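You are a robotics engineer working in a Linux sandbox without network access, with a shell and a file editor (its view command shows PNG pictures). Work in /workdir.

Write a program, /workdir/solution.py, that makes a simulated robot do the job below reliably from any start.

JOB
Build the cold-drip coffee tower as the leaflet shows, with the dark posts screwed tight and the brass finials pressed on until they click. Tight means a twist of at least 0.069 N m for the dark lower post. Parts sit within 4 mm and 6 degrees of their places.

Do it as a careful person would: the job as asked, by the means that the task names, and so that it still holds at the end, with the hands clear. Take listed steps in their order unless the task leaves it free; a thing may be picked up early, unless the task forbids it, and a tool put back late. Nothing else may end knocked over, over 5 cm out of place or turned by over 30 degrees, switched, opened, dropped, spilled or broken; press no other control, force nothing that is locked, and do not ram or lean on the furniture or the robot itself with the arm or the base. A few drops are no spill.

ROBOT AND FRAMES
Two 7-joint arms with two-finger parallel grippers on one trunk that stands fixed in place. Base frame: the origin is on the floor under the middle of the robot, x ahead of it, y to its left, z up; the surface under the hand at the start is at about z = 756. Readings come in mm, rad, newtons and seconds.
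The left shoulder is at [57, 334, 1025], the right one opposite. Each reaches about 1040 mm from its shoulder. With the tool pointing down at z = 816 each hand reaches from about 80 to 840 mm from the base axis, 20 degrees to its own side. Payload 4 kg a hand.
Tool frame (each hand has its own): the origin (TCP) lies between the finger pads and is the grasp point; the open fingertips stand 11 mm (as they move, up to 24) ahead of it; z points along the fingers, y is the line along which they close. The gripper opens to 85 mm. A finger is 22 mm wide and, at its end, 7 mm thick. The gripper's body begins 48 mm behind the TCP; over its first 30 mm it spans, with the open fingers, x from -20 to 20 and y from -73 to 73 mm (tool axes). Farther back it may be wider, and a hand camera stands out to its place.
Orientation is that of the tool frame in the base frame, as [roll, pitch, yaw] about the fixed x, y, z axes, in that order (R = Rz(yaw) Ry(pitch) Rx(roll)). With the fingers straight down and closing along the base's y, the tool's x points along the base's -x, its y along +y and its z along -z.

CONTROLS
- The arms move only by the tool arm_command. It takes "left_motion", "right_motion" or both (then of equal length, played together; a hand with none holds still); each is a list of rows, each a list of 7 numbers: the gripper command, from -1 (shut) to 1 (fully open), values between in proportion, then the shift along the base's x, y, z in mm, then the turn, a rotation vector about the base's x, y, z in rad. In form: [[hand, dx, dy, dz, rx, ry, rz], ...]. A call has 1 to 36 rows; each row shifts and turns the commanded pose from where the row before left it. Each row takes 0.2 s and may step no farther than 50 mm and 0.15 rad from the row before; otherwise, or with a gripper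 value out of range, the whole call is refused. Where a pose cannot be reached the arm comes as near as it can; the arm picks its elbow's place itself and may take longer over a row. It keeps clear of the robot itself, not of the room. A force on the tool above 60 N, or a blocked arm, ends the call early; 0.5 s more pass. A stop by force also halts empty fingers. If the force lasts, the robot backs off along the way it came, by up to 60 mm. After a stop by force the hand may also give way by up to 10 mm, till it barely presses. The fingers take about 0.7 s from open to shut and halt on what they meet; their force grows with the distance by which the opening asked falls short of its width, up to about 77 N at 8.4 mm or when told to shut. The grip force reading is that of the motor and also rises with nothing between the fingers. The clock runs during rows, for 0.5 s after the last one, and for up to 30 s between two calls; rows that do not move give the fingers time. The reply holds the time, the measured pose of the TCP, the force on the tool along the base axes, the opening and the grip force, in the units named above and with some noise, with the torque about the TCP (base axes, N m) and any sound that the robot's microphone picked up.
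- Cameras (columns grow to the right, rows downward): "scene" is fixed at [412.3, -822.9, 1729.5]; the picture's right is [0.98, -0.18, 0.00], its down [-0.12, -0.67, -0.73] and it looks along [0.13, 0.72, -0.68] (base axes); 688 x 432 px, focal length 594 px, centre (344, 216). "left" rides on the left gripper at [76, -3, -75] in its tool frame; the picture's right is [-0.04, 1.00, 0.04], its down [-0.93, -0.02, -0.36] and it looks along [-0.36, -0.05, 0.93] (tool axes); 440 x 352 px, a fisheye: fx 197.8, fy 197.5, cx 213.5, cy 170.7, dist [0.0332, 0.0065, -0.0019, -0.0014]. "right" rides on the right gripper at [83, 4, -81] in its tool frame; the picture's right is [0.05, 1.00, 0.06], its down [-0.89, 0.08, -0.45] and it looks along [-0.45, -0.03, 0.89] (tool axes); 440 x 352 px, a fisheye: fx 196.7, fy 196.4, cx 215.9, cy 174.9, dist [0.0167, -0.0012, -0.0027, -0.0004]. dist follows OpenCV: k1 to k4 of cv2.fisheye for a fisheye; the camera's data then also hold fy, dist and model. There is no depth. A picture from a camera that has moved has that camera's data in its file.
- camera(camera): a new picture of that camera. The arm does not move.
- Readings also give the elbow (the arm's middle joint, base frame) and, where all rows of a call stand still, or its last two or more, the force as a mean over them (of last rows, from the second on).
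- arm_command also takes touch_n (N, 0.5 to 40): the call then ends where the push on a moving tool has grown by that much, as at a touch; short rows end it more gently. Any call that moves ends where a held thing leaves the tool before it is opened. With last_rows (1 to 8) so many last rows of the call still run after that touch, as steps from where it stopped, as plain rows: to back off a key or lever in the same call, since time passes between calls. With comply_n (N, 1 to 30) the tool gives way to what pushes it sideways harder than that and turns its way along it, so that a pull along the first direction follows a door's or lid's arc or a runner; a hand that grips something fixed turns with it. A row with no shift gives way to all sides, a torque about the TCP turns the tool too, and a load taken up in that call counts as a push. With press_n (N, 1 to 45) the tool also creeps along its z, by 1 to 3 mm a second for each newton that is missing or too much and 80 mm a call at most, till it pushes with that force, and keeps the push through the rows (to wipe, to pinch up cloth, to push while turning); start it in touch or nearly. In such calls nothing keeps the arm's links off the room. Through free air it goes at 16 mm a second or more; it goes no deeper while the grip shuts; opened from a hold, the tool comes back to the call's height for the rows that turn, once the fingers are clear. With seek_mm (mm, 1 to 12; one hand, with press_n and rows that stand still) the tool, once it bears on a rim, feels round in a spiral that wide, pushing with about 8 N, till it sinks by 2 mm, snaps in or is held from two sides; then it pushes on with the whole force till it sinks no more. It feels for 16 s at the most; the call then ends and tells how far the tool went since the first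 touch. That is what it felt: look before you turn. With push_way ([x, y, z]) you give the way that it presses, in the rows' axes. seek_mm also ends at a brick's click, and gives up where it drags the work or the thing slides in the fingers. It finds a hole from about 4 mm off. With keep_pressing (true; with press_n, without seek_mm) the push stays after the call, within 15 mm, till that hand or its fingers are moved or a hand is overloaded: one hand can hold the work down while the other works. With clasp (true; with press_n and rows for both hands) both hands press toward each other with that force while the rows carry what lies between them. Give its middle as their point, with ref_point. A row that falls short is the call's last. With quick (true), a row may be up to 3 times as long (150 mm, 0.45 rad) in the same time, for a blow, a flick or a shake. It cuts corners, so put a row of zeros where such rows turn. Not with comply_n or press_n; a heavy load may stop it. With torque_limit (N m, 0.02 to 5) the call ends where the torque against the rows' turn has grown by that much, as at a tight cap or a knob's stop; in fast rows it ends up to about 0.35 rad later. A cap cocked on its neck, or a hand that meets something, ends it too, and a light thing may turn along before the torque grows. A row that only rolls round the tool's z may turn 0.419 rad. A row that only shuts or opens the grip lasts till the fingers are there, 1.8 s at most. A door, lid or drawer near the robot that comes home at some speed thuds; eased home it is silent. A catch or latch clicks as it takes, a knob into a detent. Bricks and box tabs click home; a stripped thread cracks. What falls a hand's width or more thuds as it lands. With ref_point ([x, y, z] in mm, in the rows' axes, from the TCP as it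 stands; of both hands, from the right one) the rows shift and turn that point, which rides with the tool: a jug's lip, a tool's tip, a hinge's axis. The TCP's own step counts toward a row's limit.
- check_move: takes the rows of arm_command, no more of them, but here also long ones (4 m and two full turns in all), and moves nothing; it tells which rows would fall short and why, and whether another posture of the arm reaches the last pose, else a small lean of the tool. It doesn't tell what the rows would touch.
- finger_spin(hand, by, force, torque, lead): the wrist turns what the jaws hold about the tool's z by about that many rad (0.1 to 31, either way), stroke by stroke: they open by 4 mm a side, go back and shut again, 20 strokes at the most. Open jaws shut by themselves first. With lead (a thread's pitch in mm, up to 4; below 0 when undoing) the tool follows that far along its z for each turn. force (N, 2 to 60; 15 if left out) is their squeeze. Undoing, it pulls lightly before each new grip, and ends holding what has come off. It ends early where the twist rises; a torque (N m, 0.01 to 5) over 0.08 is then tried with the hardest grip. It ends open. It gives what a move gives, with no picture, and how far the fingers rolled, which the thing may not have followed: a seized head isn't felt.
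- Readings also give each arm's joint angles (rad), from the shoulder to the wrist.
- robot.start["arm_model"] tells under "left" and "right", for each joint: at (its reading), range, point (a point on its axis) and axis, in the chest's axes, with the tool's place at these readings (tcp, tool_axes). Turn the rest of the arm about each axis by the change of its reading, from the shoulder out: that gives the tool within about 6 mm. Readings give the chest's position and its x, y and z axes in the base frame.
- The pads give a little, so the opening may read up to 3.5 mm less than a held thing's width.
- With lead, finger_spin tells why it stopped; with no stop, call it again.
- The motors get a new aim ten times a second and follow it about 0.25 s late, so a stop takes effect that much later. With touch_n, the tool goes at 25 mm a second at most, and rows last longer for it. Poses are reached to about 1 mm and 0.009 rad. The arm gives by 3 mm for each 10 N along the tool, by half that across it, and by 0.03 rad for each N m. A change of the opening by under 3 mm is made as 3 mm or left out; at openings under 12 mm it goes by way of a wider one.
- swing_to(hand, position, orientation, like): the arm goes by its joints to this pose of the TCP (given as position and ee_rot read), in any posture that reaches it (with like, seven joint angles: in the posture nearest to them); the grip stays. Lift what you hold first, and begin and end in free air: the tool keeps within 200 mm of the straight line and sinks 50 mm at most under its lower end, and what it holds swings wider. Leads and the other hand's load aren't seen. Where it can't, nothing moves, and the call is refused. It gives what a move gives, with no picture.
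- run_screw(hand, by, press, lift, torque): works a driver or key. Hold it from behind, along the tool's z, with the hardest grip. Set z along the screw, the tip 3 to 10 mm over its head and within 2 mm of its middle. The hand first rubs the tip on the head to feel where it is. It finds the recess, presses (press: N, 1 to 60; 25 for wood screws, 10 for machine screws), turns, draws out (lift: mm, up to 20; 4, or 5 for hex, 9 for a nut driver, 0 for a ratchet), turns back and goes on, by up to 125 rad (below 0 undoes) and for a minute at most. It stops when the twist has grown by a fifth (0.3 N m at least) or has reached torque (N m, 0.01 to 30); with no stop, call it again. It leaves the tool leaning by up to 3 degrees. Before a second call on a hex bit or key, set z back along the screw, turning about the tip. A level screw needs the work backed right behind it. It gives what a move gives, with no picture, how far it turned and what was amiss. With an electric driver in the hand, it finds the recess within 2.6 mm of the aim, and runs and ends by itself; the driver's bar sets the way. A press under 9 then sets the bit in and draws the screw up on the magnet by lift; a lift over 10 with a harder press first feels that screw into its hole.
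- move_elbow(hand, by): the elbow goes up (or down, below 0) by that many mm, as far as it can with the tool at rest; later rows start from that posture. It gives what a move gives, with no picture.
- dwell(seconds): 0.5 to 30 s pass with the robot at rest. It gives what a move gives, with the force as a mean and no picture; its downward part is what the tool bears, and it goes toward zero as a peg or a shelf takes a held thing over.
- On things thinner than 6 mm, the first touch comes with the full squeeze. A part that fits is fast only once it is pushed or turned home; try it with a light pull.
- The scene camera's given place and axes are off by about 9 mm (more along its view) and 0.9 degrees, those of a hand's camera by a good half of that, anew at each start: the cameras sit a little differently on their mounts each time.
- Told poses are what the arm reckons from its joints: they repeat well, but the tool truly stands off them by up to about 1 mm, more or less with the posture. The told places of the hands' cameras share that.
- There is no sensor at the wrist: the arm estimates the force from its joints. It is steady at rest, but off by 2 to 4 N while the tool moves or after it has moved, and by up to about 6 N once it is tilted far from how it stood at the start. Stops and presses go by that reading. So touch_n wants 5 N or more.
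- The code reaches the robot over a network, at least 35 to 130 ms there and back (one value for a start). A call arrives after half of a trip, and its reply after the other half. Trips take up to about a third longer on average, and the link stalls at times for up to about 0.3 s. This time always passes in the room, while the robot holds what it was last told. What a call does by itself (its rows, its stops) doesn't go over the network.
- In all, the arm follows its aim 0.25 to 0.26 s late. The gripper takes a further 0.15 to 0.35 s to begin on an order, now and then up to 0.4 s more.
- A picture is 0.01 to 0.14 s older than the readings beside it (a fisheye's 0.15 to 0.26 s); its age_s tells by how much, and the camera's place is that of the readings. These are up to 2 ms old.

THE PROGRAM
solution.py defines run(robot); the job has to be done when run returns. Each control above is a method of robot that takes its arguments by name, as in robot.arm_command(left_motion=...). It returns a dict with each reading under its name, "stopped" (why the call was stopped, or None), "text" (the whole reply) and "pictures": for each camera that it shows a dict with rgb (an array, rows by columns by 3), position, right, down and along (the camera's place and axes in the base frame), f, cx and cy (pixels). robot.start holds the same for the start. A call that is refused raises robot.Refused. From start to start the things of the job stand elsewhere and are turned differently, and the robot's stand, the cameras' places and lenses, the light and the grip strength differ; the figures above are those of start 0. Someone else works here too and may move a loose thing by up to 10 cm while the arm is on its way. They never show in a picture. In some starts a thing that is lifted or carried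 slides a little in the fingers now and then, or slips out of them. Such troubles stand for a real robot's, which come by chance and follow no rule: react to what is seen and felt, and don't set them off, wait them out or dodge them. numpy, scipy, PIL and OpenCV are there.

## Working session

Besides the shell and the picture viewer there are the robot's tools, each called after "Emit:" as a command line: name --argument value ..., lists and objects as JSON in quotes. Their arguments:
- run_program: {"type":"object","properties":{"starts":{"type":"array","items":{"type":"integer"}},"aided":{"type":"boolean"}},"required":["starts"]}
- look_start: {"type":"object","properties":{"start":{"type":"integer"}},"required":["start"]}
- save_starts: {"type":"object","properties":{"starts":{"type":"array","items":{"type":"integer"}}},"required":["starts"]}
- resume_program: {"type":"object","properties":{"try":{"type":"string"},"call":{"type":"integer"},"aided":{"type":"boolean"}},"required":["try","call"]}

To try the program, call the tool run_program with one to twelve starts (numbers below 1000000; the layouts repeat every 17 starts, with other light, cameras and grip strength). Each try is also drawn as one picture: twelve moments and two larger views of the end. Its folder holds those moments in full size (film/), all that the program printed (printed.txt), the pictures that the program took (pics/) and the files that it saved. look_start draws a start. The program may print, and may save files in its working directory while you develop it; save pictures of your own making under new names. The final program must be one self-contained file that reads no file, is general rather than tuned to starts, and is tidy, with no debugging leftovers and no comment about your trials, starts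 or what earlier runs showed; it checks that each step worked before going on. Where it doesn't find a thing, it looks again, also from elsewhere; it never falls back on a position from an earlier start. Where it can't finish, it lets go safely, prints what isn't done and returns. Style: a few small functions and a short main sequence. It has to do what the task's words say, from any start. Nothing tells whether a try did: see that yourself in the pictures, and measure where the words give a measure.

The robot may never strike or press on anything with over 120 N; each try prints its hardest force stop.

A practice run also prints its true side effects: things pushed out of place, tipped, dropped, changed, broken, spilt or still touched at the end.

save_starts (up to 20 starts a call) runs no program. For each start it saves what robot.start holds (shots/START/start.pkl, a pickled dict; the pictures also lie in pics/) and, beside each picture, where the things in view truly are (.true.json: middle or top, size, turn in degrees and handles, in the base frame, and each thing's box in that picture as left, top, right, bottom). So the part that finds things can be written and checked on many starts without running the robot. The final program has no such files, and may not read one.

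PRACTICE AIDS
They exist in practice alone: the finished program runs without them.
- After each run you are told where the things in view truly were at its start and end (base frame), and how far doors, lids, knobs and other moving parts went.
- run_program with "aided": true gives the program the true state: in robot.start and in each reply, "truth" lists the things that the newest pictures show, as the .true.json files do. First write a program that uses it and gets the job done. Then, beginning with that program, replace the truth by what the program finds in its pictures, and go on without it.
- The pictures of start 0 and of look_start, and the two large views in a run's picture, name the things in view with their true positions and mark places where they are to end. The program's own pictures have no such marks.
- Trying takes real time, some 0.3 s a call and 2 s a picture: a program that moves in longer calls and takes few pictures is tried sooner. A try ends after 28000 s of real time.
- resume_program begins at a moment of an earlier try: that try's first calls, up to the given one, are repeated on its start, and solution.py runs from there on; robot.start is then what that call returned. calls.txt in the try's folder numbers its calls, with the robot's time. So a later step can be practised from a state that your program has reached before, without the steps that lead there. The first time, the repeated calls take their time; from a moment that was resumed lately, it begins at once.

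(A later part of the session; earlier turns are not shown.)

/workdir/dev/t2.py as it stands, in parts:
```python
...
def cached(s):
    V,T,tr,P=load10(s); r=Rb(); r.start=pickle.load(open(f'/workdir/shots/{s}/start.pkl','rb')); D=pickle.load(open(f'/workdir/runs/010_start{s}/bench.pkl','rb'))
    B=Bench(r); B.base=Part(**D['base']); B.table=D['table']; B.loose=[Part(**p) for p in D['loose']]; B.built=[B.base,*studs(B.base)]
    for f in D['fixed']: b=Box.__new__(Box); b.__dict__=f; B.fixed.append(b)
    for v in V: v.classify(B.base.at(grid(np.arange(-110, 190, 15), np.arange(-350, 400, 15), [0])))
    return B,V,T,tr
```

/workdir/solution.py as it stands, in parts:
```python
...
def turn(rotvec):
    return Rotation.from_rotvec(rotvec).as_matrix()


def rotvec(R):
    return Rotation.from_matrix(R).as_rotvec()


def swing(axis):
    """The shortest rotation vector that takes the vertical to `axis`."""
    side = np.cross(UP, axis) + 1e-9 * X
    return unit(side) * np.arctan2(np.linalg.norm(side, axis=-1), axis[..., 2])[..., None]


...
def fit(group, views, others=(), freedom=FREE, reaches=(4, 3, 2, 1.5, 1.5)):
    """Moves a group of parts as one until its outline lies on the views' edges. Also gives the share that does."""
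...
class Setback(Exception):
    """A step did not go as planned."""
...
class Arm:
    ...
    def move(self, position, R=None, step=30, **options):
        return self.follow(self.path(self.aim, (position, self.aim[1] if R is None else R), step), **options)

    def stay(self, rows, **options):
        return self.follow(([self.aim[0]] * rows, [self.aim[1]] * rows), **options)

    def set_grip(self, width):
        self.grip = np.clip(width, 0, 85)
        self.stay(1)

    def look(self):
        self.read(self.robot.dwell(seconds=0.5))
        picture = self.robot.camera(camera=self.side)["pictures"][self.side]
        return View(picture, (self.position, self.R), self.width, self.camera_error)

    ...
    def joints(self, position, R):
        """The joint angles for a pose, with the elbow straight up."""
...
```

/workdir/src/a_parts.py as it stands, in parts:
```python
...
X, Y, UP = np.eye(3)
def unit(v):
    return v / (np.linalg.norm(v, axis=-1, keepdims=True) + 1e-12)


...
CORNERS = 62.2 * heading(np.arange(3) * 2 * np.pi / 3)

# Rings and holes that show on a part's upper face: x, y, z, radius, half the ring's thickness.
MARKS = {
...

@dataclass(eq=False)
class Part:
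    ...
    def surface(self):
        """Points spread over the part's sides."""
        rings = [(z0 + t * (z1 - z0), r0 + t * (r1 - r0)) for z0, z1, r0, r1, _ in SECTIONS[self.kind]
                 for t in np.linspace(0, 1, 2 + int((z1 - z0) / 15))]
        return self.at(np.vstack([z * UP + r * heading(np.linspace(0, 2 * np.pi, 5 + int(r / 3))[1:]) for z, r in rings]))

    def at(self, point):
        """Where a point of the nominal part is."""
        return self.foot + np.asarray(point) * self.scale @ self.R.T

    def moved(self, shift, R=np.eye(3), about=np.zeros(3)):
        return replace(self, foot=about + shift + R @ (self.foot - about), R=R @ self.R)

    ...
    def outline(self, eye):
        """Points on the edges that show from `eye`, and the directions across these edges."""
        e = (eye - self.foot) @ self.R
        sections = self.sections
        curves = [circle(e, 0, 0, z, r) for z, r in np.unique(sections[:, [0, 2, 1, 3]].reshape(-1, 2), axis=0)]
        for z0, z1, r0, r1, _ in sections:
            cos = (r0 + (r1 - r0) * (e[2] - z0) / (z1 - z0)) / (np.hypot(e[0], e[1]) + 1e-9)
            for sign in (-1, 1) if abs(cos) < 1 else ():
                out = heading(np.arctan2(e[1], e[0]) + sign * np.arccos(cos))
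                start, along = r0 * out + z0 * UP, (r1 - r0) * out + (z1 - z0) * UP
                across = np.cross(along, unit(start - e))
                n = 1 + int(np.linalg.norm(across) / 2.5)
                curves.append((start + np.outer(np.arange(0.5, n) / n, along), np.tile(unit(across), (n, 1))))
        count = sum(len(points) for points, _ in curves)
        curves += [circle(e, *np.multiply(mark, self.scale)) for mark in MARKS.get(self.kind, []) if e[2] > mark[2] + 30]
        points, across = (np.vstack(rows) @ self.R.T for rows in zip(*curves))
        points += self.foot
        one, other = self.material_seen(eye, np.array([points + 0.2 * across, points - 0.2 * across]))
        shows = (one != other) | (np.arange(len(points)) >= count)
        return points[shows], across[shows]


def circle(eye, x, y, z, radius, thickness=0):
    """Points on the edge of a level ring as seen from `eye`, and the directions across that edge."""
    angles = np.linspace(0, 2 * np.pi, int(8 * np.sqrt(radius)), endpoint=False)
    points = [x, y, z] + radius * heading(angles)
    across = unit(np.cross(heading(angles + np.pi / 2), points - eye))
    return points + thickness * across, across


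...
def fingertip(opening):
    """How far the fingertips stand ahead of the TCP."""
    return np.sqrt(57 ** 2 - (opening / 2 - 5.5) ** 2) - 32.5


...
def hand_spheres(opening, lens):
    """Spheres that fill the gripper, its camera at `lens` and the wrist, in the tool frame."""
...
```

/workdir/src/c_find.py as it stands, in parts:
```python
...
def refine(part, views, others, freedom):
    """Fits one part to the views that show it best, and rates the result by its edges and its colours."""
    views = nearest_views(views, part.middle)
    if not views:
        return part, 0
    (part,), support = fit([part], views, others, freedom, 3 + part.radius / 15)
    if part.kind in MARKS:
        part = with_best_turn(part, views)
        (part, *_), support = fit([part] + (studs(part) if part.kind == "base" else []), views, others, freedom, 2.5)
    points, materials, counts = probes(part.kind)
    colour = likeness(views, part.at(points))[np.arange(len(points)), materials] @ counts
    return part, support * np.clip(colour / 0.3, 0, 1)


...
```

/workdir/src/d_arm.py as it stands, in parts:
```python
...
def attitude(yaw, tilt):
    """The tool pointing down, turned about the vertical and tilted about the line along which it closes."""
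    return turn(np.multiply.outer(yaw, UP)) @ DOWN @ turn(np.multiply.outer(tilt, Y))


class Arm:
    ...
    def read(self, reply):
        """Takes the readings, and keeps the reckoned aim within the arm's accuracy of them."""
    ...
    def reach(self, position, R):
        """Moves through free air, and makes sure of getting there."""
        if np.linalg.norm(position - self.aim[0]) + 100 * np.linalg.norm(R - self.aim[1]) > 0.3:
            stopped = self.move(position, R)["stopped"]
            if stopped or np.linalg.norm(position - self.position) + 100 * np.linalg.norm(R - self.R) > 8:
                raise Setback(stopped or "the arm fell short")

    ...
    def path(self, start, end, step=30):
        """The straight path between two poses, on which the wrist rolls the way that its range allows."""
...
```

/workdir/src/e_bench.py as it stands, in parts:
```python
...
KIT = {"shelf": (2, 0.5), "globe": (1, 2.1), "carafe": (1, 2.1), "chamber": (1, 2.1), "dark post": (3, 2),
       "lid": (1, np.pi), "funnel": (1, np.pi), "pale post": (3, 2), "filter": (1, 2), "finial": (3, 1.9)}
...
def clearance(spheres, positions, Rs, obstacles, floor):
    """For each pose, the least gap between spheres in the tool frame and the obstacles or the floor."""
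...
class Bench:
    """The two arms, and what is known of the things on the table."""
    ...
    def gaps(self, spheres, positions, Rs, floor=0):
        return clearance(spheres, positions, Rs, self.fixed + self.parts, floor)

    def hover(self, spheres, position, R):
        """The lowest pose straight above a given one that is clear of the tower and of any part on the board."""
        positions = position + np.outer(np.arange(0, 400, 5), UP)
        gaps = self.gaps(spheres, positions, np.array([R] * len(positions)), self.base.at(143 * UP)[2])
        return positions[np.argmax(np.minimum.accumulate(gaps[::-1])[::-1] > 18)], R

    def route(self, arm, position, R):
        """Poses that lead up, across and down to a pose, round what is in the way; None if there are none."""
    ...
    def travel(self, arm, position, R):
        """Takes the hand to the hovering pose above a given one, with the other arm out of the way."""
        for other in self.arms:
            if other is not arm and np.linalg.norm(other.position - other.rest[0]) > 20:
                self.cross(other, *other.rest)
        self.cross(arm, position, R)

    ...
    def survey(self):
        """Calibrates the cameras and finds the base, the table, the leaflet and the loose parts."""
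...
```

View /workdir/dev/a.png

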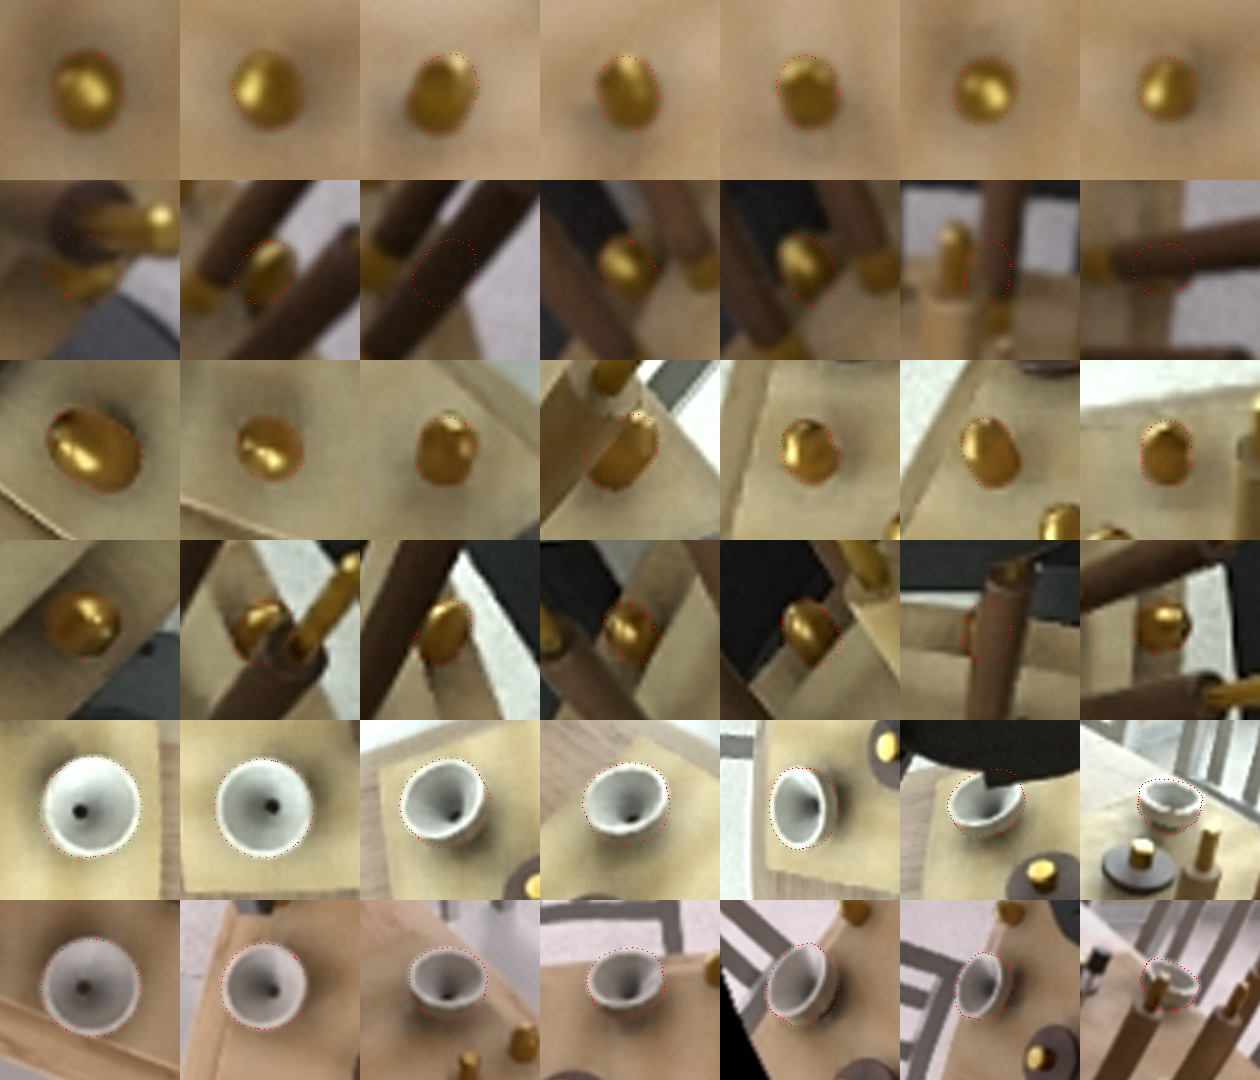

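```bash
cd /workdir; python - <<'EOF'
s=open('src/a_parts.py').read()
a=s.index('# Rings and holes'); b=s.index('@dataclass')
s=s[:a]+'''# Rings, rims and holes on a part's faces: x, y, z, radius, half the ring's thickness,
# and the sine of the least elevation from which it shows (below zero: from underneath).
MARKS = {
    "base": [(0, 0, 24.2, 37.3, -2.2, 0.2), (0, 0, 24.2, 37.3, 2.2, 0.2)],
    "shelf": [(0, 0, 7.4, 21.4, 0, 0.2)] + [(x, y, 8.5, 4.5, 0, 0.3) for x, y, _ in CORNERS],
    "funnel": [(0, 0, 24.8, 25.5, 0, 0.2), (0, 0, 4, 4.2, 0, 0.82)],
    "finial": [(0, 0, 0, 4, 0, -0.35)],
}


'''+s[b:]
s=s.replace('''        curves += [circle(e, *np.multiply(mark, self.scale)) for mark in MARKS.get(self.kind, []) if e[2] > mark[2] + 30]
''','''        curves += [circle(e, *np.multiply(mark, self.scale))
                   for *mark, least in MARKS.get(self.kind, []) if unit(e - mark[:3])[2] / least > 1]
''')
open('src/a_parts.py','w').write(s)
s=open('src/c_find.py').read()
s=s.replace('    if part.kind in MARKS:','    if part.kind in ("base", "shelf"):')
open('src/c_find.py','w').write(s)
EOF
cat > src/f_work.py <<'EOF'


# ---------------------------------------------------------------- choosing a grasp

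# Where the pads may go on a part: height over its foot, distance from its axis, and the width between them.
GRIPS = {
    "dark post": [(97, 0, 16.4)], "pale post": [(97, 0, 16.4)], "finial": [(9.5, 0, 19.4)], "funnel": [(18, 0, 51)],
    "carafe": [(70, 0, 43.5)], "chamber": [(68, 0, 55)], "globe": [(81, 0, 50)], "lid": [(21, 0, 16.2)],
    "filter": [(85, 0, 12.6)], "shelf": [(4.6, 47.6, 58.5), (4.6, -47.6, 58.5)],
}
# Where on the pads that place may lie, in the tool frame, and what that costs.
SEATS = [((0, 0, 8), 0), ((0, 0, 14), 0.05), ((0, 0, 18), 0.2), ((-4, 0, 19.5), 0.35), ((0, 0, 21.5), 0.9)]
ROLLS = np.radians(np.arange(0, 360, 10))


@dataclass
class Grasp:
    arm: Arm
    width: float
    opening: float
    pick: tuple
    put: tuple
    cost: float


def holds(part, goal):
    """Ways to hold a part: their cost, the width, and the tool's pose in the part's frame for each roll round it."""
    tilts = [0, 12, 24, -12] if part.kind == "shelf" else [0, 15, 30, 45, -15, -30]
    tilts += [] if part.upright or part.kind == "shelf" else [60, 75, 90, -45, -60]
    for (height, offset, width), (seat, cost), tilt in itertools.product(GRIPS[part.kind], SEATS, tilts):
        Rs = attitude(ROLLS, np.radians(tilt))
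        if seat[2] < fingertip(width) - 2.5:
            yield (cost + abs(tilt - 3) / 70, width * part.scale,
                   (height * UP + offset * Rs[:, :, 1]) * part.scale - Rs @ seat, Rs)


def hand_cost(bench, arm, part, others, width, opening, positions, Rs):
    """How cramped the hand and the arm are in poses at or over a part; infinite where they can't be."""
    cost, slack = np.full(len(Rs), np.inf), arm.slack(positions, Rs)
    able = slack > 0.03
    if able.any():
        poses, floor = (positions[able], Rs[able]), part.lowest - (9 if part.kind == "shelf" else 0)
        wide, shut = hand_spheres(opening, arm.lens), hand_spheres(width, arm.lens)
        both = np.vstack([wide, shut[shut[:, 3] < 4]])
        room = np.min([clearance(both, *poses, others, 0), 3 * clearance(both, *poses, [], floor) - 3.5,
                       6 * clearance(wide, *poses, [] if part.kind == "shelf" else [part], 0) - 5], 0)
        cost[able] = np.where(room > 1.5, 3 * np.exp(-room / 3.5), np.inf) + 1.5 * np.exp(-slack[able] / 0.12)
    return cost


def plan_grasp(bench, part, goal, shunned=()):
    """The best way for one hand to pick a part up and to put it down as `goal`; None if there is none."""
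    others, options = [other for other in bench.fixed + bench.parts if other is not part], []
    for arm, (cost, width, positions, Rs) in itertools.product(bench.arms, holds(part, goal)):
        opening = min(width + 13, 85)
        ends = [(place.foot + positions @ place.R.T, place.R @ Rs) for place in (part, goal)]
        pick, put = (hand_cost(bench, arm, place, others, width, opening, *end) for place, end in zip((part, goal), ends))
        pick += sum(1.5 * (ends[0][1][:, :, 1] @ closing) ** 6 for closing in shunned)
        total = cost + pick[:, None] + put
        if part.kind == "shelf":
            total[np.cos(3 * (ROLLS[:, None] - ROLLS)) < 0.99] = np.inf
        for i, j in zip(*np.nonzero((total == total.min(0)) | (total == total.min(1, keepdims=True)))):
            if total[i, j] < np.inf:
                options.append(Grasp(arm, width, opening, (ends[0][0][i], ends[0][1][i]), (ends[1][0][j], ends[1][1][j]), total[i, j]))
    best = None
    for grasp in sorted(options, key=lambda option: option.cost)[:400]:
        if best and best.cost < grasp.cost + 0.15:
            break
        for place, (position, R) in ((part, grasp.pick), (goal, grasp.put)):
            spheres = np.vstack([hand_spheres(85, grasp.arm.lens), np.pad((place.surface() - position) @ R, ((0, 0), (0, 1)))])
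            way = grasp.arm.path(bench.hover(spheres, position, R, others), (position, R), step=7)
            costs = hand_cost(bench, grasp.arm, place, others, grasp.width, grasp.opening, *way)
            grasp.cost += costs.max() - costs[-1] if costs.max() < np.inf else np.inf
        if grasp.cost < (best.cost if best else np.inf):
            best = grasp
    return best
EOF
python - <<'EOF'
s=open('/workdir/src/e_bench.py').read()
s=s.replace('''    def hover(self, spheres, position, R):''','''    def hover(self, spheres, position, R, obstacles=None):''')
s=s.replace('''        gaps = self.gaps(spheres, positions, np.array([R] * len(positions)), self.base.at(143 * UP)[2])''','''        gaps = clearance(spheres, positions, R[None], obstacles or self.fixed + self.parts, self.base.at(143 * UP)[2])''')
open('/workdir/src/e_bench.py','w').write(s)
EOF
cat > src/h_main.py <<'EOF'


# ---------------------------------------------------------------- the job

# The leaflet's steps: the part, its foot's height over the base's, and how far above that it first meets its seat.
STEPS = [("dark post", 21, 13), ("carafe", 21, 6), ("funnel", 88, 11), ("shelf", 128.5, 36), ("chamber", 120, 19),
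         ("filter", 124, 77), ("pale post", 138, 26), ("shelf", 247.5, 18), ("finial", 257, 8), ("globe", 242, 16),
         ("lid", 324.5, 8)]


def goals(base):
    for kind, height, depth in STEPS:
        for place in CORNERS if KIT[kind][0] == 3 else np.zeros((1, 3)):
            yield Part(kind, base.at(place + height * UP), base.R, base.scale), depth * base.scale
EOF
cat > dev/t3.py <<'EOF'
from t2 import *
for s in map(int,sys.argv[1:]):
    B,V,T,tr=cached(s); out=[]; t0=time.time()
    for a in B.arms: a.aim=a.rest; a.position=a.rest[0]
    for goal,depth in goals(B.base):
        o=[(plan_grasp(B,p,goal),p) for p in B.loose if p.kind==goal.kind]
        g,p=min(o,key=lambda x:x[0].cost if x[0] else 99)
        if g:
            a=g.arm; r1=B.route(a,*g.pick); B.loose.remove(p); a.aim=g.pick; a.load=p.moved(-g.pick[1].T@g.pick[0],g.pick[1].T); a.grip=a.width=g.width
            r2=B.route(a,*g.put); a.aim=g.put; a.load=None; a.grip=85
            out.append(f"{goal.kind[:4]}:{a.side[0]}{np.degrees(np.arccos(min(1,-g.put[1][2,2]))):.0f}/{g.cost:.1f}"+('' if r1 and r2 else f' ROUTE{bool(r1)}'))
        else: out.append(goal.kind+':NONE'); B.loose.remove(p)
        B.built.append(goal)
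    print(s,*out,round(time.time()-t0))
EOF
cd dev; python prof.py funnel; (python t2.py 5 8 9 10 11 > /tmp/o1 2>&1 && python t3.py 5 8 9 10 11 >> /tmp/o1 2>&1 & python t2.py 12 13 14 15 16 > /tmp/o2 2>&1;  python t3.py 12 13 14 15 16 >> /tmp/o2 2>&1; wait; cat /tmp/o1 /tmp/o2)
```

```text
5 17 -11.5 dark post - t0 | lid 3.2,-1.1 t0 | finial - t0 | funnel 2.2,-13.0 t164 35
8 17 -11.3 dark post - t0 | chamber 1.5,0.0 t46 | funnel 2.0,-0.8 t4 | finial - t67 42
9 17 -11.2 dark post - t0 | finial - t0 | chamber 0.5,0.2 t41 28
10 17 -11.0 dark post - t0 | finial - t0 29
11 16 -11.8 dark post - t0 | finial - t0 30
5 dark:l0/0.2 dark:r0/0.3 dark:l15/0.3 cara:l0/0.3 funnel:NONE shel:l0/0.2 cham:r0/0.1 filt:r0/1.4 pale:l0/0.2 pale:r0/0.3 pale:r0/0.1 shel:l0/0.3 fini:l0/2.1 fini:r0/2.0 fini:r0/1.9 glob:l0/0.3 lid:r15/0.9 54
8 dark:r15/0.2 dark:r0/0.1 dark:r0/0.1 cara:r0/0.3 funn:r0/0.8 shel:l12/0.6 cham:r75/1.3 filt:r0/1.6 pale:r15/0.2 pale:r0/0.2 pale:r0/0.1 shel:r12/0.6 fini:r15/3.0 fini:r0/2.2 finial:NONE glob:l30/0.5 lid:r15/1.0 37
9 dark:l15/0.2 dark:r15/0.3 dark:r0/0.2 cara:l0/0.2 funn:r30/2.0 shel:l0/0.3 cham:r75/1.3 filt:r15/2.0 pale:l15/0.4 pale:r15/0.2 pale:r15/0.2 shel:l0/0.4 fini:r30/3.6 fini:r15/2.8 fini:r15/2.8 glob:l15/0.3 lid:r30/1.4 32
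10 dark:r0/0.2 dark:r0/0.1 dark:r0/0.1 cara:l0/0.3 funn:r0/0.7 shel:l0/0.3 cham:r0/1.1 filter:NONE pale:r0/0.2 pale:r0/0.1 pale:r0/0.1 shel:r0/0.4 fini:r0/1.9 fini:r0/2.0 fini:r0/2.0 glob:l15/0.3 lid:r15/0.9 39
Traceback (most recent call last):
  File "/workdir/dev/t3.py", line 7, in <module>
    g,p=min(o,key=lambda x:x[0].cost if x[0] else 99)
        ~~~^^^^^^^^^^^^^^^^^^^^^^^^^^^^^^^^^^^^^^^^^^
ValueError: min() iterable argument is empty
12 17 -12.2 dark post - t0 | finial - t0 16
13 17 -11.1 dark post - t0 | finial - t0 24
14 17 -12.6 dark post - t0 | finial - t0 | funnel 1.1,0.9 t20 21
15 17 -12.3 dark post - t0 | finial - t0 22
16 17 -12.4 dark post - t0 | finial - t0 | finial 4.9,-0.5 t76 27
12 dark:l15/0.3 dark:l15/0.3 dark post:NONE cara:l0/0.2 funn:r15/0.9 shel:l0/0.2 cham:r45/1.6 filt:r30/2.7 pale:l15/0.3 pale:r30/0.4 pale:r15/0.2 shel:l0/0.3 fini:l15/2.2 fini:r30/3.2 fini:r15/2.5 glob:l15/0.3 lid:l30/1.2 55
13 dark:r0/0.2 dark:r0/0.3 dark:r15/0.3 cara:l0/0.3 funn:r15/1.4 shel:l0/0.3 cham:r0/0.1 filt:r0/1.5 pale:r0/0.3 pale:r0/0.2 pale:r0/0.1 shel:l0/0.3 fini:r0/2.2 fini:l0/2.2 fini:r0/2.1 glob:l15/0.3 lid:l15/1.1 20
14 dark:l0/0.2 dark:r0/0.2 dark:r0/0.1 cara:l0/0.3 funn:r30/2.2 shel:l0/0.2 cham:l15/0.2 filt:r0/1.5 pale:r15/0.2 pale:r0/0.2 pale:r0/0.1 shel:l0/0.3 fini:r15/2.6 fini:r0/2.1 fini:r0/2.0 glob:l15/0.2 lid:r15/0.8 56
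15 dark:l0/0.1 dark:l0/0.1 dark:r0/0.2 cara:l15/0.4 funn:r0/0.9 shel:l0/0.3 cham:l0/0.1 filt:l0/1.6 pale:l0/0.1 pale:l0/0.1 pale:l0/0.2 shel:l0/0.4 fini:l0/2.0 fini:l0/2.1 fini:l15/2.9 glob:l0/0.2 lid:l0/0.8 19
16 dark:r0/0.2 dark:r0/0.2 dark:r0/0.3 cara:r0/0.2 funn:r0/0.7 shel:r0/0.3 cham:r0/0.1 filt:r0/1.5 pale:r0/0.1 pale:r0/0.1 pale:r0/0.1 shel:r0/0.3 fini:r0/2.1 fini:r0/2.0 finial:NONE glob:l30/0.5 lid:r15/0.9 15Traceback (most recent call last):
  File "/workdir/dev/prof.py", line 13, in <module>
    g,sup=fit(g,vv,others,SLIDING,(2,2,1.5,1.5))
          ~~~^^^^^^^^^^^^^^^^^^^^^^^^^^^^^^^^^^^
  File "/workdir/src/c_find.py", line 47, in fit
    points, slope, offset, sure = edges(view, group, others, max(reach, 1.5))
                                                             ~~~^^^^^^^^^^^^
TypeError: '>' not supported between instances of 'float' and 'tuple'
```

```bash
cd /workdir; sed -i 's/SLIDING,(2,2,1.5,1.5))/SLIDING,2)/' dev/prof.py; cat > src/g_steps.py <<'EOF'


# ---------------------------------------------------------------- picking and placing

NUDGED = (2, 2, 0.05, 1e-5, 1e-5, 0.02, 1e-6)
HELD = (3, 0.3, 5, 0.003, 0.1, 0.02, 1e-6)


def pick(bench, part, grasp):
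    """Looks at the part from near, grips it and lifts it."""
    arm, (position, R) = grasp.arm, grasp.pick
    others = [other for other in bench.parts if other is not part]
    arm.grip = 85
    bench.travel(arm, position, R)
    views = [bench.look(arm)]
    arm.set_grip(grasp.opening)
    above = (part.highest + 35 - position[2]) * UP
    arm.reach(position + above, R)
    views.append(bench.look(arm))
    (seen,), support = fit([part], views, others, NUDGED, 4)
    log("seen", seen.foot - part.foot, round(support, 2), truth_error(seen))  #DBG
    if support < 0.3:
        raise Setback("it is not where it was")
    position = position + seen.foot - part.foot
    arm.reach(position + above, R)
    if arm.move(position, step=4, touch_n=8)["stopped"]:
        raise Setback("the fingers met something")
    load = seen.moved(-arm.position @ arm.R, arm.R.T)
    arm.set_grip(grasp.width - 7)
    if abs(arm.width - grasp.width + 1) > 3.5:
        raise Setback("the fingers did not close on it")
    bench.loose.remove(part)
    arm.load = load
    see_load(bench, arm)
    arm.move(position + 20 * UP, step=5)


def see_load(bench, arm):
    """Looks how the load lies in the fingers."""
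    view = bench.look(arm)
    held = arm.load.moved(arm.position, arm.R)
    (seen,), support = fit([held], [view], [], HELD, 6, arm.R)
    log("load", (seen.middle - held.middle) @ arm.R, np.degrees(rotvec(seen.R @ held.R.T)) @ arm.R, "foot", seen.foot - held.foot, round(support, 2), truth_error(held), truth_error(seen))  #DBG
    if np.linalg.norm(seen.foot - held.foot) > 3 and support > 0.4:
        arm.load = seen.moved(-arm.position @ arm.R, arm.R.T)
    return view


def aligned(arm, goal, R):
    """The tool's pose, turned as little as may be from R, that brings the load to its goal."""
    R = turn(-swing(R @ arm.load.axis)) @ R
    if goal.kind == "shelf":
        R = turn(((rotvec(goal.R @ (R @ arm.load.R).T)[2] + np.pi / 3) % (2 * np.pi / 3) - np.pi / 3) * UP) @ R
    return goal.foot - R @ arm.load.foot, R


def put(bench, grasp, goal, depth, seat):
    """Lines the load up with its seat, lowers it there and lets go."""
    arm = grasp.arm
    position, R = aligned(arm, goal, grasp.put[1])
    bench.travel(arm, position, R)
    views = [see_load(bench, arm)]
    arm.reach(position + (depth + 6) * UP, R)
    views.append(see_load(bench, arm))
    others = [other for other in bench.parts if other not in seat] + [arm.load.moved(arm.position, arm.R)]
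    seen, support = fit(seat, views[1:], others, NUDGED, 3)
    new = goal.moved(seen[0].foot - seat[0].foot, seen[0].R @ seat[0].R.T, seat[0].foot)
    log("seat", new.foot - goal.foot, np.degrees(rotvec(new.R @ goal.R.T))[2], round(support, 2), truth_error(seen[0]))  #DBG
    goal = new
    position, R = aligned(arm, goal, R)
    arm.reach(position + (depth + 4) * UP, R)
    arm.move(position - 6 * UP, step=1.2, touch_n=7)
    log("gap", arm.position - position, arm.force)  #DBG
    if arm.position[2] - position[2] > {"dark post": 8, "finial": 6}.get(goal.kind, 4):
        arm.stay(3, press_n=10, seek_mm=5, push_way=[0, 0, -1])
        log("sought", arm.position - position, arm.force)  #DBG
    if goal.kind == "finial":
        arm.set_grip(0)
        arm.stay(15, press_n=42, push_way=[0, 0, -1])
        log("pressed", arm.position - position, arm.force)  #DBG
    arm.set_grip(grasp.opening)
    arm.load = None
    arm.move(arm.position + 45 * UP, step=8)
    view = bench.look(arm)
    (seen,), support = fit([goal], [view], bench.parts, NUDGED, 3)
    log("placed", seen.foot - goal.foot, round(support, 2), truth_error(goal))  #DBG
    bench.built.append(goal)


def screw(bench, post):
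    """Spins a post down its stud until it is tight."""
    position, Rs = post.at(104 * UP) + 5 * UP, attitude(ROLLS, 0)
    arm = max(bench.arms, key=lambda arm: arm.slack(position + 70 * UP, Rs).max() - np.linalg.norm(arm.position - position) / 3000)
    R = Rs[abs(arm.joints(position, Rs)[:, 6]).argmin()]
    arm.grip = 32
    bench.travel(arm, position, R)
    arm.reach(position, R)
    for _ in range(4):
        reply = arm.call("finger_spin", by=31, force=20, torque=0.12, lead=1)
        if "torque" in (reply["stopped"] or ""):
            break
    arm.set_grip(32)
    arm.move(arm.position + 70 * UP, step=10)
    bench.look(arm)  #DBG
    log("screwed", truth_error(post))  #DBG


def run(robot):
    bench = Bench(robot)
    bench.survey()
    seats = {"dark post": ["base", "stud"], "carafe": ["base", "dark post"], "funnel": ["carafe"], "chamber": ["shelf"], "filter": ["chamber"],
             "pale post": ["shelf", "dark post"], "finial": ["shelf", "pale post"], "globe": ["shelf"], "lid": ["globe"]}
    for goal, depth in goals(bench.base):
        options = [(plan_grasp(bench, part, goal), part) for part in bench.loose if part.kind == goal.kind]
        grasp, part = min(options, key=lambda x: x[0].cost if x[0] else 99)
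        log("==", goal.kind, grasp.arm.side, round(grasp.cost, 2), "tilt", np.degrees(np.arccos(min(1, -grasp.put[1][2, 2]))))  #DBG
        seat = [p for p in bench.built if p.kind in seats.get(goal.kind, ["dark post", "pale post"]) and p.highest > goal.foot[2] - 10]
        pick(bench, part, grasp)
        put(bench, grasp, goal, depth, seat)
        if goal.kind == "dark post":
            screw(bench, bench.built[-1])
    bench.travel(grasp.arm, *grasp.arm.rest)
EOF
git init -q 2>/dev/null; mv src/h_main.py src/g_a_steps.py
cat > dev/wrap.py <<'EOF'


# ---- development wrapper
import pickle as _pickle, time as _time, traceback as _tb
np.set_printoptions(suppress=True, precision=1, linewidth=200)
_KIND = {'tower base': 'base', 'pale upper post': 'pale post', 'dark lower post': 'dark post', 'round shelf': 'shelf', 'small glass carafe': 'carafe', 'china funnel': 'funnel',
         'glass brew chamber': 'chamber', 'lift-out filter': 'filter', 'glass water globe': 'globe', 'globe lid': 'lid', 'brass finial': 'finial'}
_S = dict(n=0, truth=[], f=None, pics=[], last=None)


def log(*a):
    print(f"[{_S['n']}]", *[round(float(x), 2) if isinstance(x, (float, np.floating)) else x for x in a], file=_S['f'], flush=True)


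def truth_error(part):
    c = [t for t in _S['truth'] if _KIND.get(t['name']) == part.kind]
    if not c: return 'T?'
    t = min(c, key=lambda t: np.linalg.norm(t['centre'] - part.middle))
    e = t['centre'] - part.middle
    if np.linalg.norm(e) > 30: return 'T?'
    if t['tilt'] < 3: e[2] = t['foot_top_z'][0] - part.foot[2]
    return f"T{e}" + (f"t{t['tilt']}" if t['tilt'] else '')


class _Proxy:
    def __init__(self, robot): self._r = robot

    def __getattr__(self, name):
        f = getattr(self._r, name)
        if name in ('start', 'Refused'): return f

        def call(**kw):
            r = f(**kw); _S['n'] += 1
            if r.get('truth'): _S['truth'] = r['truth']
            if name == 'camera':
                s, q = kw['camera'], _S['last']; p = dict(r['pictures'][s]); p['rgb'] = cv2.imencode('.png', p['rgb'])[1]
                _S['pics'].append(dict(n=_S['n'], picture=p, side=s, truth=_S['truth'], opening=q.get(s + '_width'), position=q.get(s + '_position'), rot=q.get(s + '_ee_rot'), state=_state()))
                return r
            _S['last'] = r
            s = kw.get('hand') or ('left' if 'left_motion' in kw else 'right')
            extra = [l for l in r['text'].split('\n') if l and not l.startswith(('left', 'right', 'chest', 'time', 'truth'))]
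            if name != 'dwell' or extra:
                rows = kw.get(s + '_motion'); opts = {k: v for k, v in kw.items() if k in ('touch_n', 'press_n', 'seek_mm', 'comply_n', 'by')}
                log('   .', name[:6], s[0], f"{len(rows)}r g{(rows[-1][0] + 1) * 42.5:.0f}" if rows else '', opts or '', f"t{r['time']:.0f}", np.array(r[s + '_position']), 'F', np.array(r[s + '_force']), 'w', r[s + '_width'], r[s + '_gripper_force'], 'q3', r[s + '_joint angles'][2], extra or '')
            return r
        return call


def _state():
    b = _S.get('bench')
    return b and dict(error={a.side: a.camera_error for a in b.arms}, load={a.side: a.load and dict(a.load.__dict__) for a in b.arms}, table=b.table, fixed=[dict(f.__dict__) for f in b.fixed],
                      built=[dict(p.__dict__) for p in b.built], loose=[dict(p.__dict__) for p in b.loose])


_run, _init = run, Bench.__init__


def _init2(self, robot): _init(self, robot); _S['bench'] = self


Bench.__init__ = _init2


def run(robot):
    _S['f'] = open('log.txt', 'w'); t0 = _time.process_time()
    try:
        _run(_Proxy(robot))
    except Exception:
        log(_tb.format_exc()); print(_tb.format_exc()[-300:])
    finally:
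        log('cpu', _time.process_time() - t0)
        _pickle.dump(_S['pics'], open('views.pkl', 'wb'))
EOF
cat > dev/build.sh <<'EOF'
#!/bin/bash
# build.sh        -> solution.py with logging wrapper; build.sh final -> clean
cd /workdir
if [ "$1" = final ]; then cat src/*.py | grep -v '#DBG' > solution.py; else cat src/*.py dev/wrap.py $1 > solution.py; fi
python -m py_compile solution.py && wc -l solution.py
EOF
chmod +x dev/build.sh; dev/build.sh
```

```text
1132 solution.py
```

Emit:
run_program --starts '[15,13]' --aided true

```text
start 15: the program ran to its end; ended at 1284 s after 574 calls; force stops 0; side effects: none; picture: runs/011_start15/film.png
truly, at the start (base frame, mm): tower base middle [479.0, 195.0, 788.0], turned -82.0 degrees; pale upper post middle [478.0, 32.0, 835.0], turned -82.0 degrees; pale upper post middle [460.0, -26.0, 835.0], turned -32.0 degrees; pale upper post middle [499.0, -91.0, 835.0], turned 127.0 degrees; round shelf middle [542.0, 387.0, 787.0], turned -82.0 degrees; round shelf middle [363.0, 484.0, 787.0], turned 147.0 degrees; small glass carafe middle [368.0, 333.0, 809.0], turned -82.0 degrees; china funnel middle [646.0, -145.0, 783.0], turned -48.0 degrees; glass brew chamber middle [558.0, 86.0, 811.0], turned -75.0 degrees; lift-out filter middle [532.0, -12.0, 817.0], turned -173.0 degrees; glass water globe middle [556.0, 540.0, 816.0], turned -82.0 degrees; globe lid middle [501.0, -143.0, 785.0], turned 58.0 degrees; dark lower post middle [403.0, 22.0, 843.0], turned -82.0 degrees; brass finial middle [417.0, -188.0, 782.0], turned 179.0 degrees; dark lower post middle [401.0, -22.0, 843.0], turned 50.0 degrees; brass finial middle [398.0, -135.0, 782.0], turned 138.0 degrees
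truly, at the end (base frame, mm): tower base middle [479.0, 197.0, 788.0], turned -85.0 degrees; pale upper post middle [541.0, 203.0, 971.0], turned 46.0 degrees; pale upper post middle [443.0, 248.0, 971.0], turned -58.0 degrees; pale upper post middle [453.0, 140.0, 971.0], turned 155.0 degrees; round shelf middle [479.0, 198.0, 902.0], turned -85.0 degrees; round shelf middle [479.0, 198.0, 1021.0], turned -85.0 degrees; small glass carafe middle [478.0, 197.0, 830.0], turned -77.0 degrees; glass brew chamber middle [479.0, 197.0, 931.0], turned -48.0 degrees; glass water globe middle [479.0, 198.0, 1054.0], turned 62.0 degrees; globe lid middle [479.0, 197.0, 1105.0], turned 126.0 degrees; dark lower post middle [541.0, 203.0, 864.0], turned 19.0 degrees; brass finial middle [541.0, 203.0, 1038.0], turned -66.0 degrees; dark lower post middle [443.0, 248.0, 864.0], turned 178.0 degrees; brass finial middle [443.0, 248.0, 1038.0], turned 27.0 degrees; dark lower post middle [453.0, 141.0, 864.0], turned 116.0 degrees; brass finial middle [452.0, 140.0, 1038.0], turned -121.0 degrees

start 13: the program ran to its end; ended at 982 s after 401 calls; force stops 0; side effects: tower high is still touched; tower high was dropped, not set down; tower high does not stay where it was left; picture: runs/011_start13/film.png
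truly, at the start (base frame, mm): tower base middle [486.0, 35.0, 791.0], turned -101.0 degrees; pale upper post middle [431.0, -121.0, 839.0], turned -101.0 degrees; pale upper post middle [422.0, -153.0, 839.0], turned 88.0 degrees; pale upper post middle [417.0, -220.0, 839.0], turned -5.0 degrees; round shelf middle [611.0, 198.0, 790.0], turned -101.0 degrees; round shelf middle [502.0, 334.0, 790.0], turned 103.0 degrees; small glass carafe middle [426.0, 204.0, 813.0], turned -101.0 degrees; china funnel middle [642.0, -269.0, 775.0], turned -169.0 degrees; glass brew chamber middle [575.0, -109.0, 814.0], turned 78.0 degrees; lift-out filter middle [456.0, -166.0, 821.0], turned -46.0 degrees; glass water globe middle [675.0, 340.0, 819.0], turned -101.0 degrees; globe lid middle [348.0, -297.0, 788.0], turned -2.0 degrees; dark lower post middle [359.0, -129.0, 847.0], turned -105.0 degrees; brass finial middle [450.0, -273.0, 786.0], turned 19.0 degrees; dark lower post middle [350.0, -178.0, 847.0], turned 84.0 degrees; brass finial middle [288.0, -172.0, 774.0], turned 35.0 degrees
truly, at the end (base frame, mm): tower base middle [491.0, 29.0, 791.0], turned -108.0 degrees; pale upper post middle [553.0, 13.0, 993.0], turned 177.0 degrees; pale upper post middle [398.0, 222.0, 782.0], turned 27.0 degrees; pale upper post middle [446.0, -13.0, 1016.0], turned 54.0 degrees; round shelf middle [492.0, 30.0, 925.0], turned -108.0 degrees; round shelf middle [502.0, 334.0, 790.0], turned 103.0 degrees; small glass carafe middle [493.0, 29.0, 834.0], turned -103.0 degrees; china funnel middle [494.0, 29.0, 875.0], turned -179.0 degrees; glass brew chamber middle [541.0, 225.0, 808.0], turned -162.0 degrees; lift-out filter middle [494.0, 28.0, 925.0], turned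 -120.0 degrees; glass water globe middle [674.0, 340.0, 819.0], turned -101.0 degrees; globe lid middle [348.0, -297.0, 788.0], turned -2.0 degrees; dark lower post middle [552.0, 10.0, 868.0], turned 108.0 degrees; brass finial middle [450.0, -274.0, 786.0], turned 19.0 degrees; dark lower post middle [478.0, 91.0, 868.0], turned -168.0 degrees; brass finial middle [288.0, -172.0, 774.0], turned 35.0 degrees
~~~^^^^^^^^^^^^^^^^^^^^^^^^^^^^^^^^^
  File "solution.py", line 1009, in put
    arm.reach(position + (depth + 4) * UP, R)
    ~~~~~~~~~^^^^^^^^^^^^^^^^^^^^^^^^^^^^^^^^
  File "solution.py", line 616, in reach
    raise Setback(stopped or "the arm fell short")
<run_path>.Setback: the arm fell short
```

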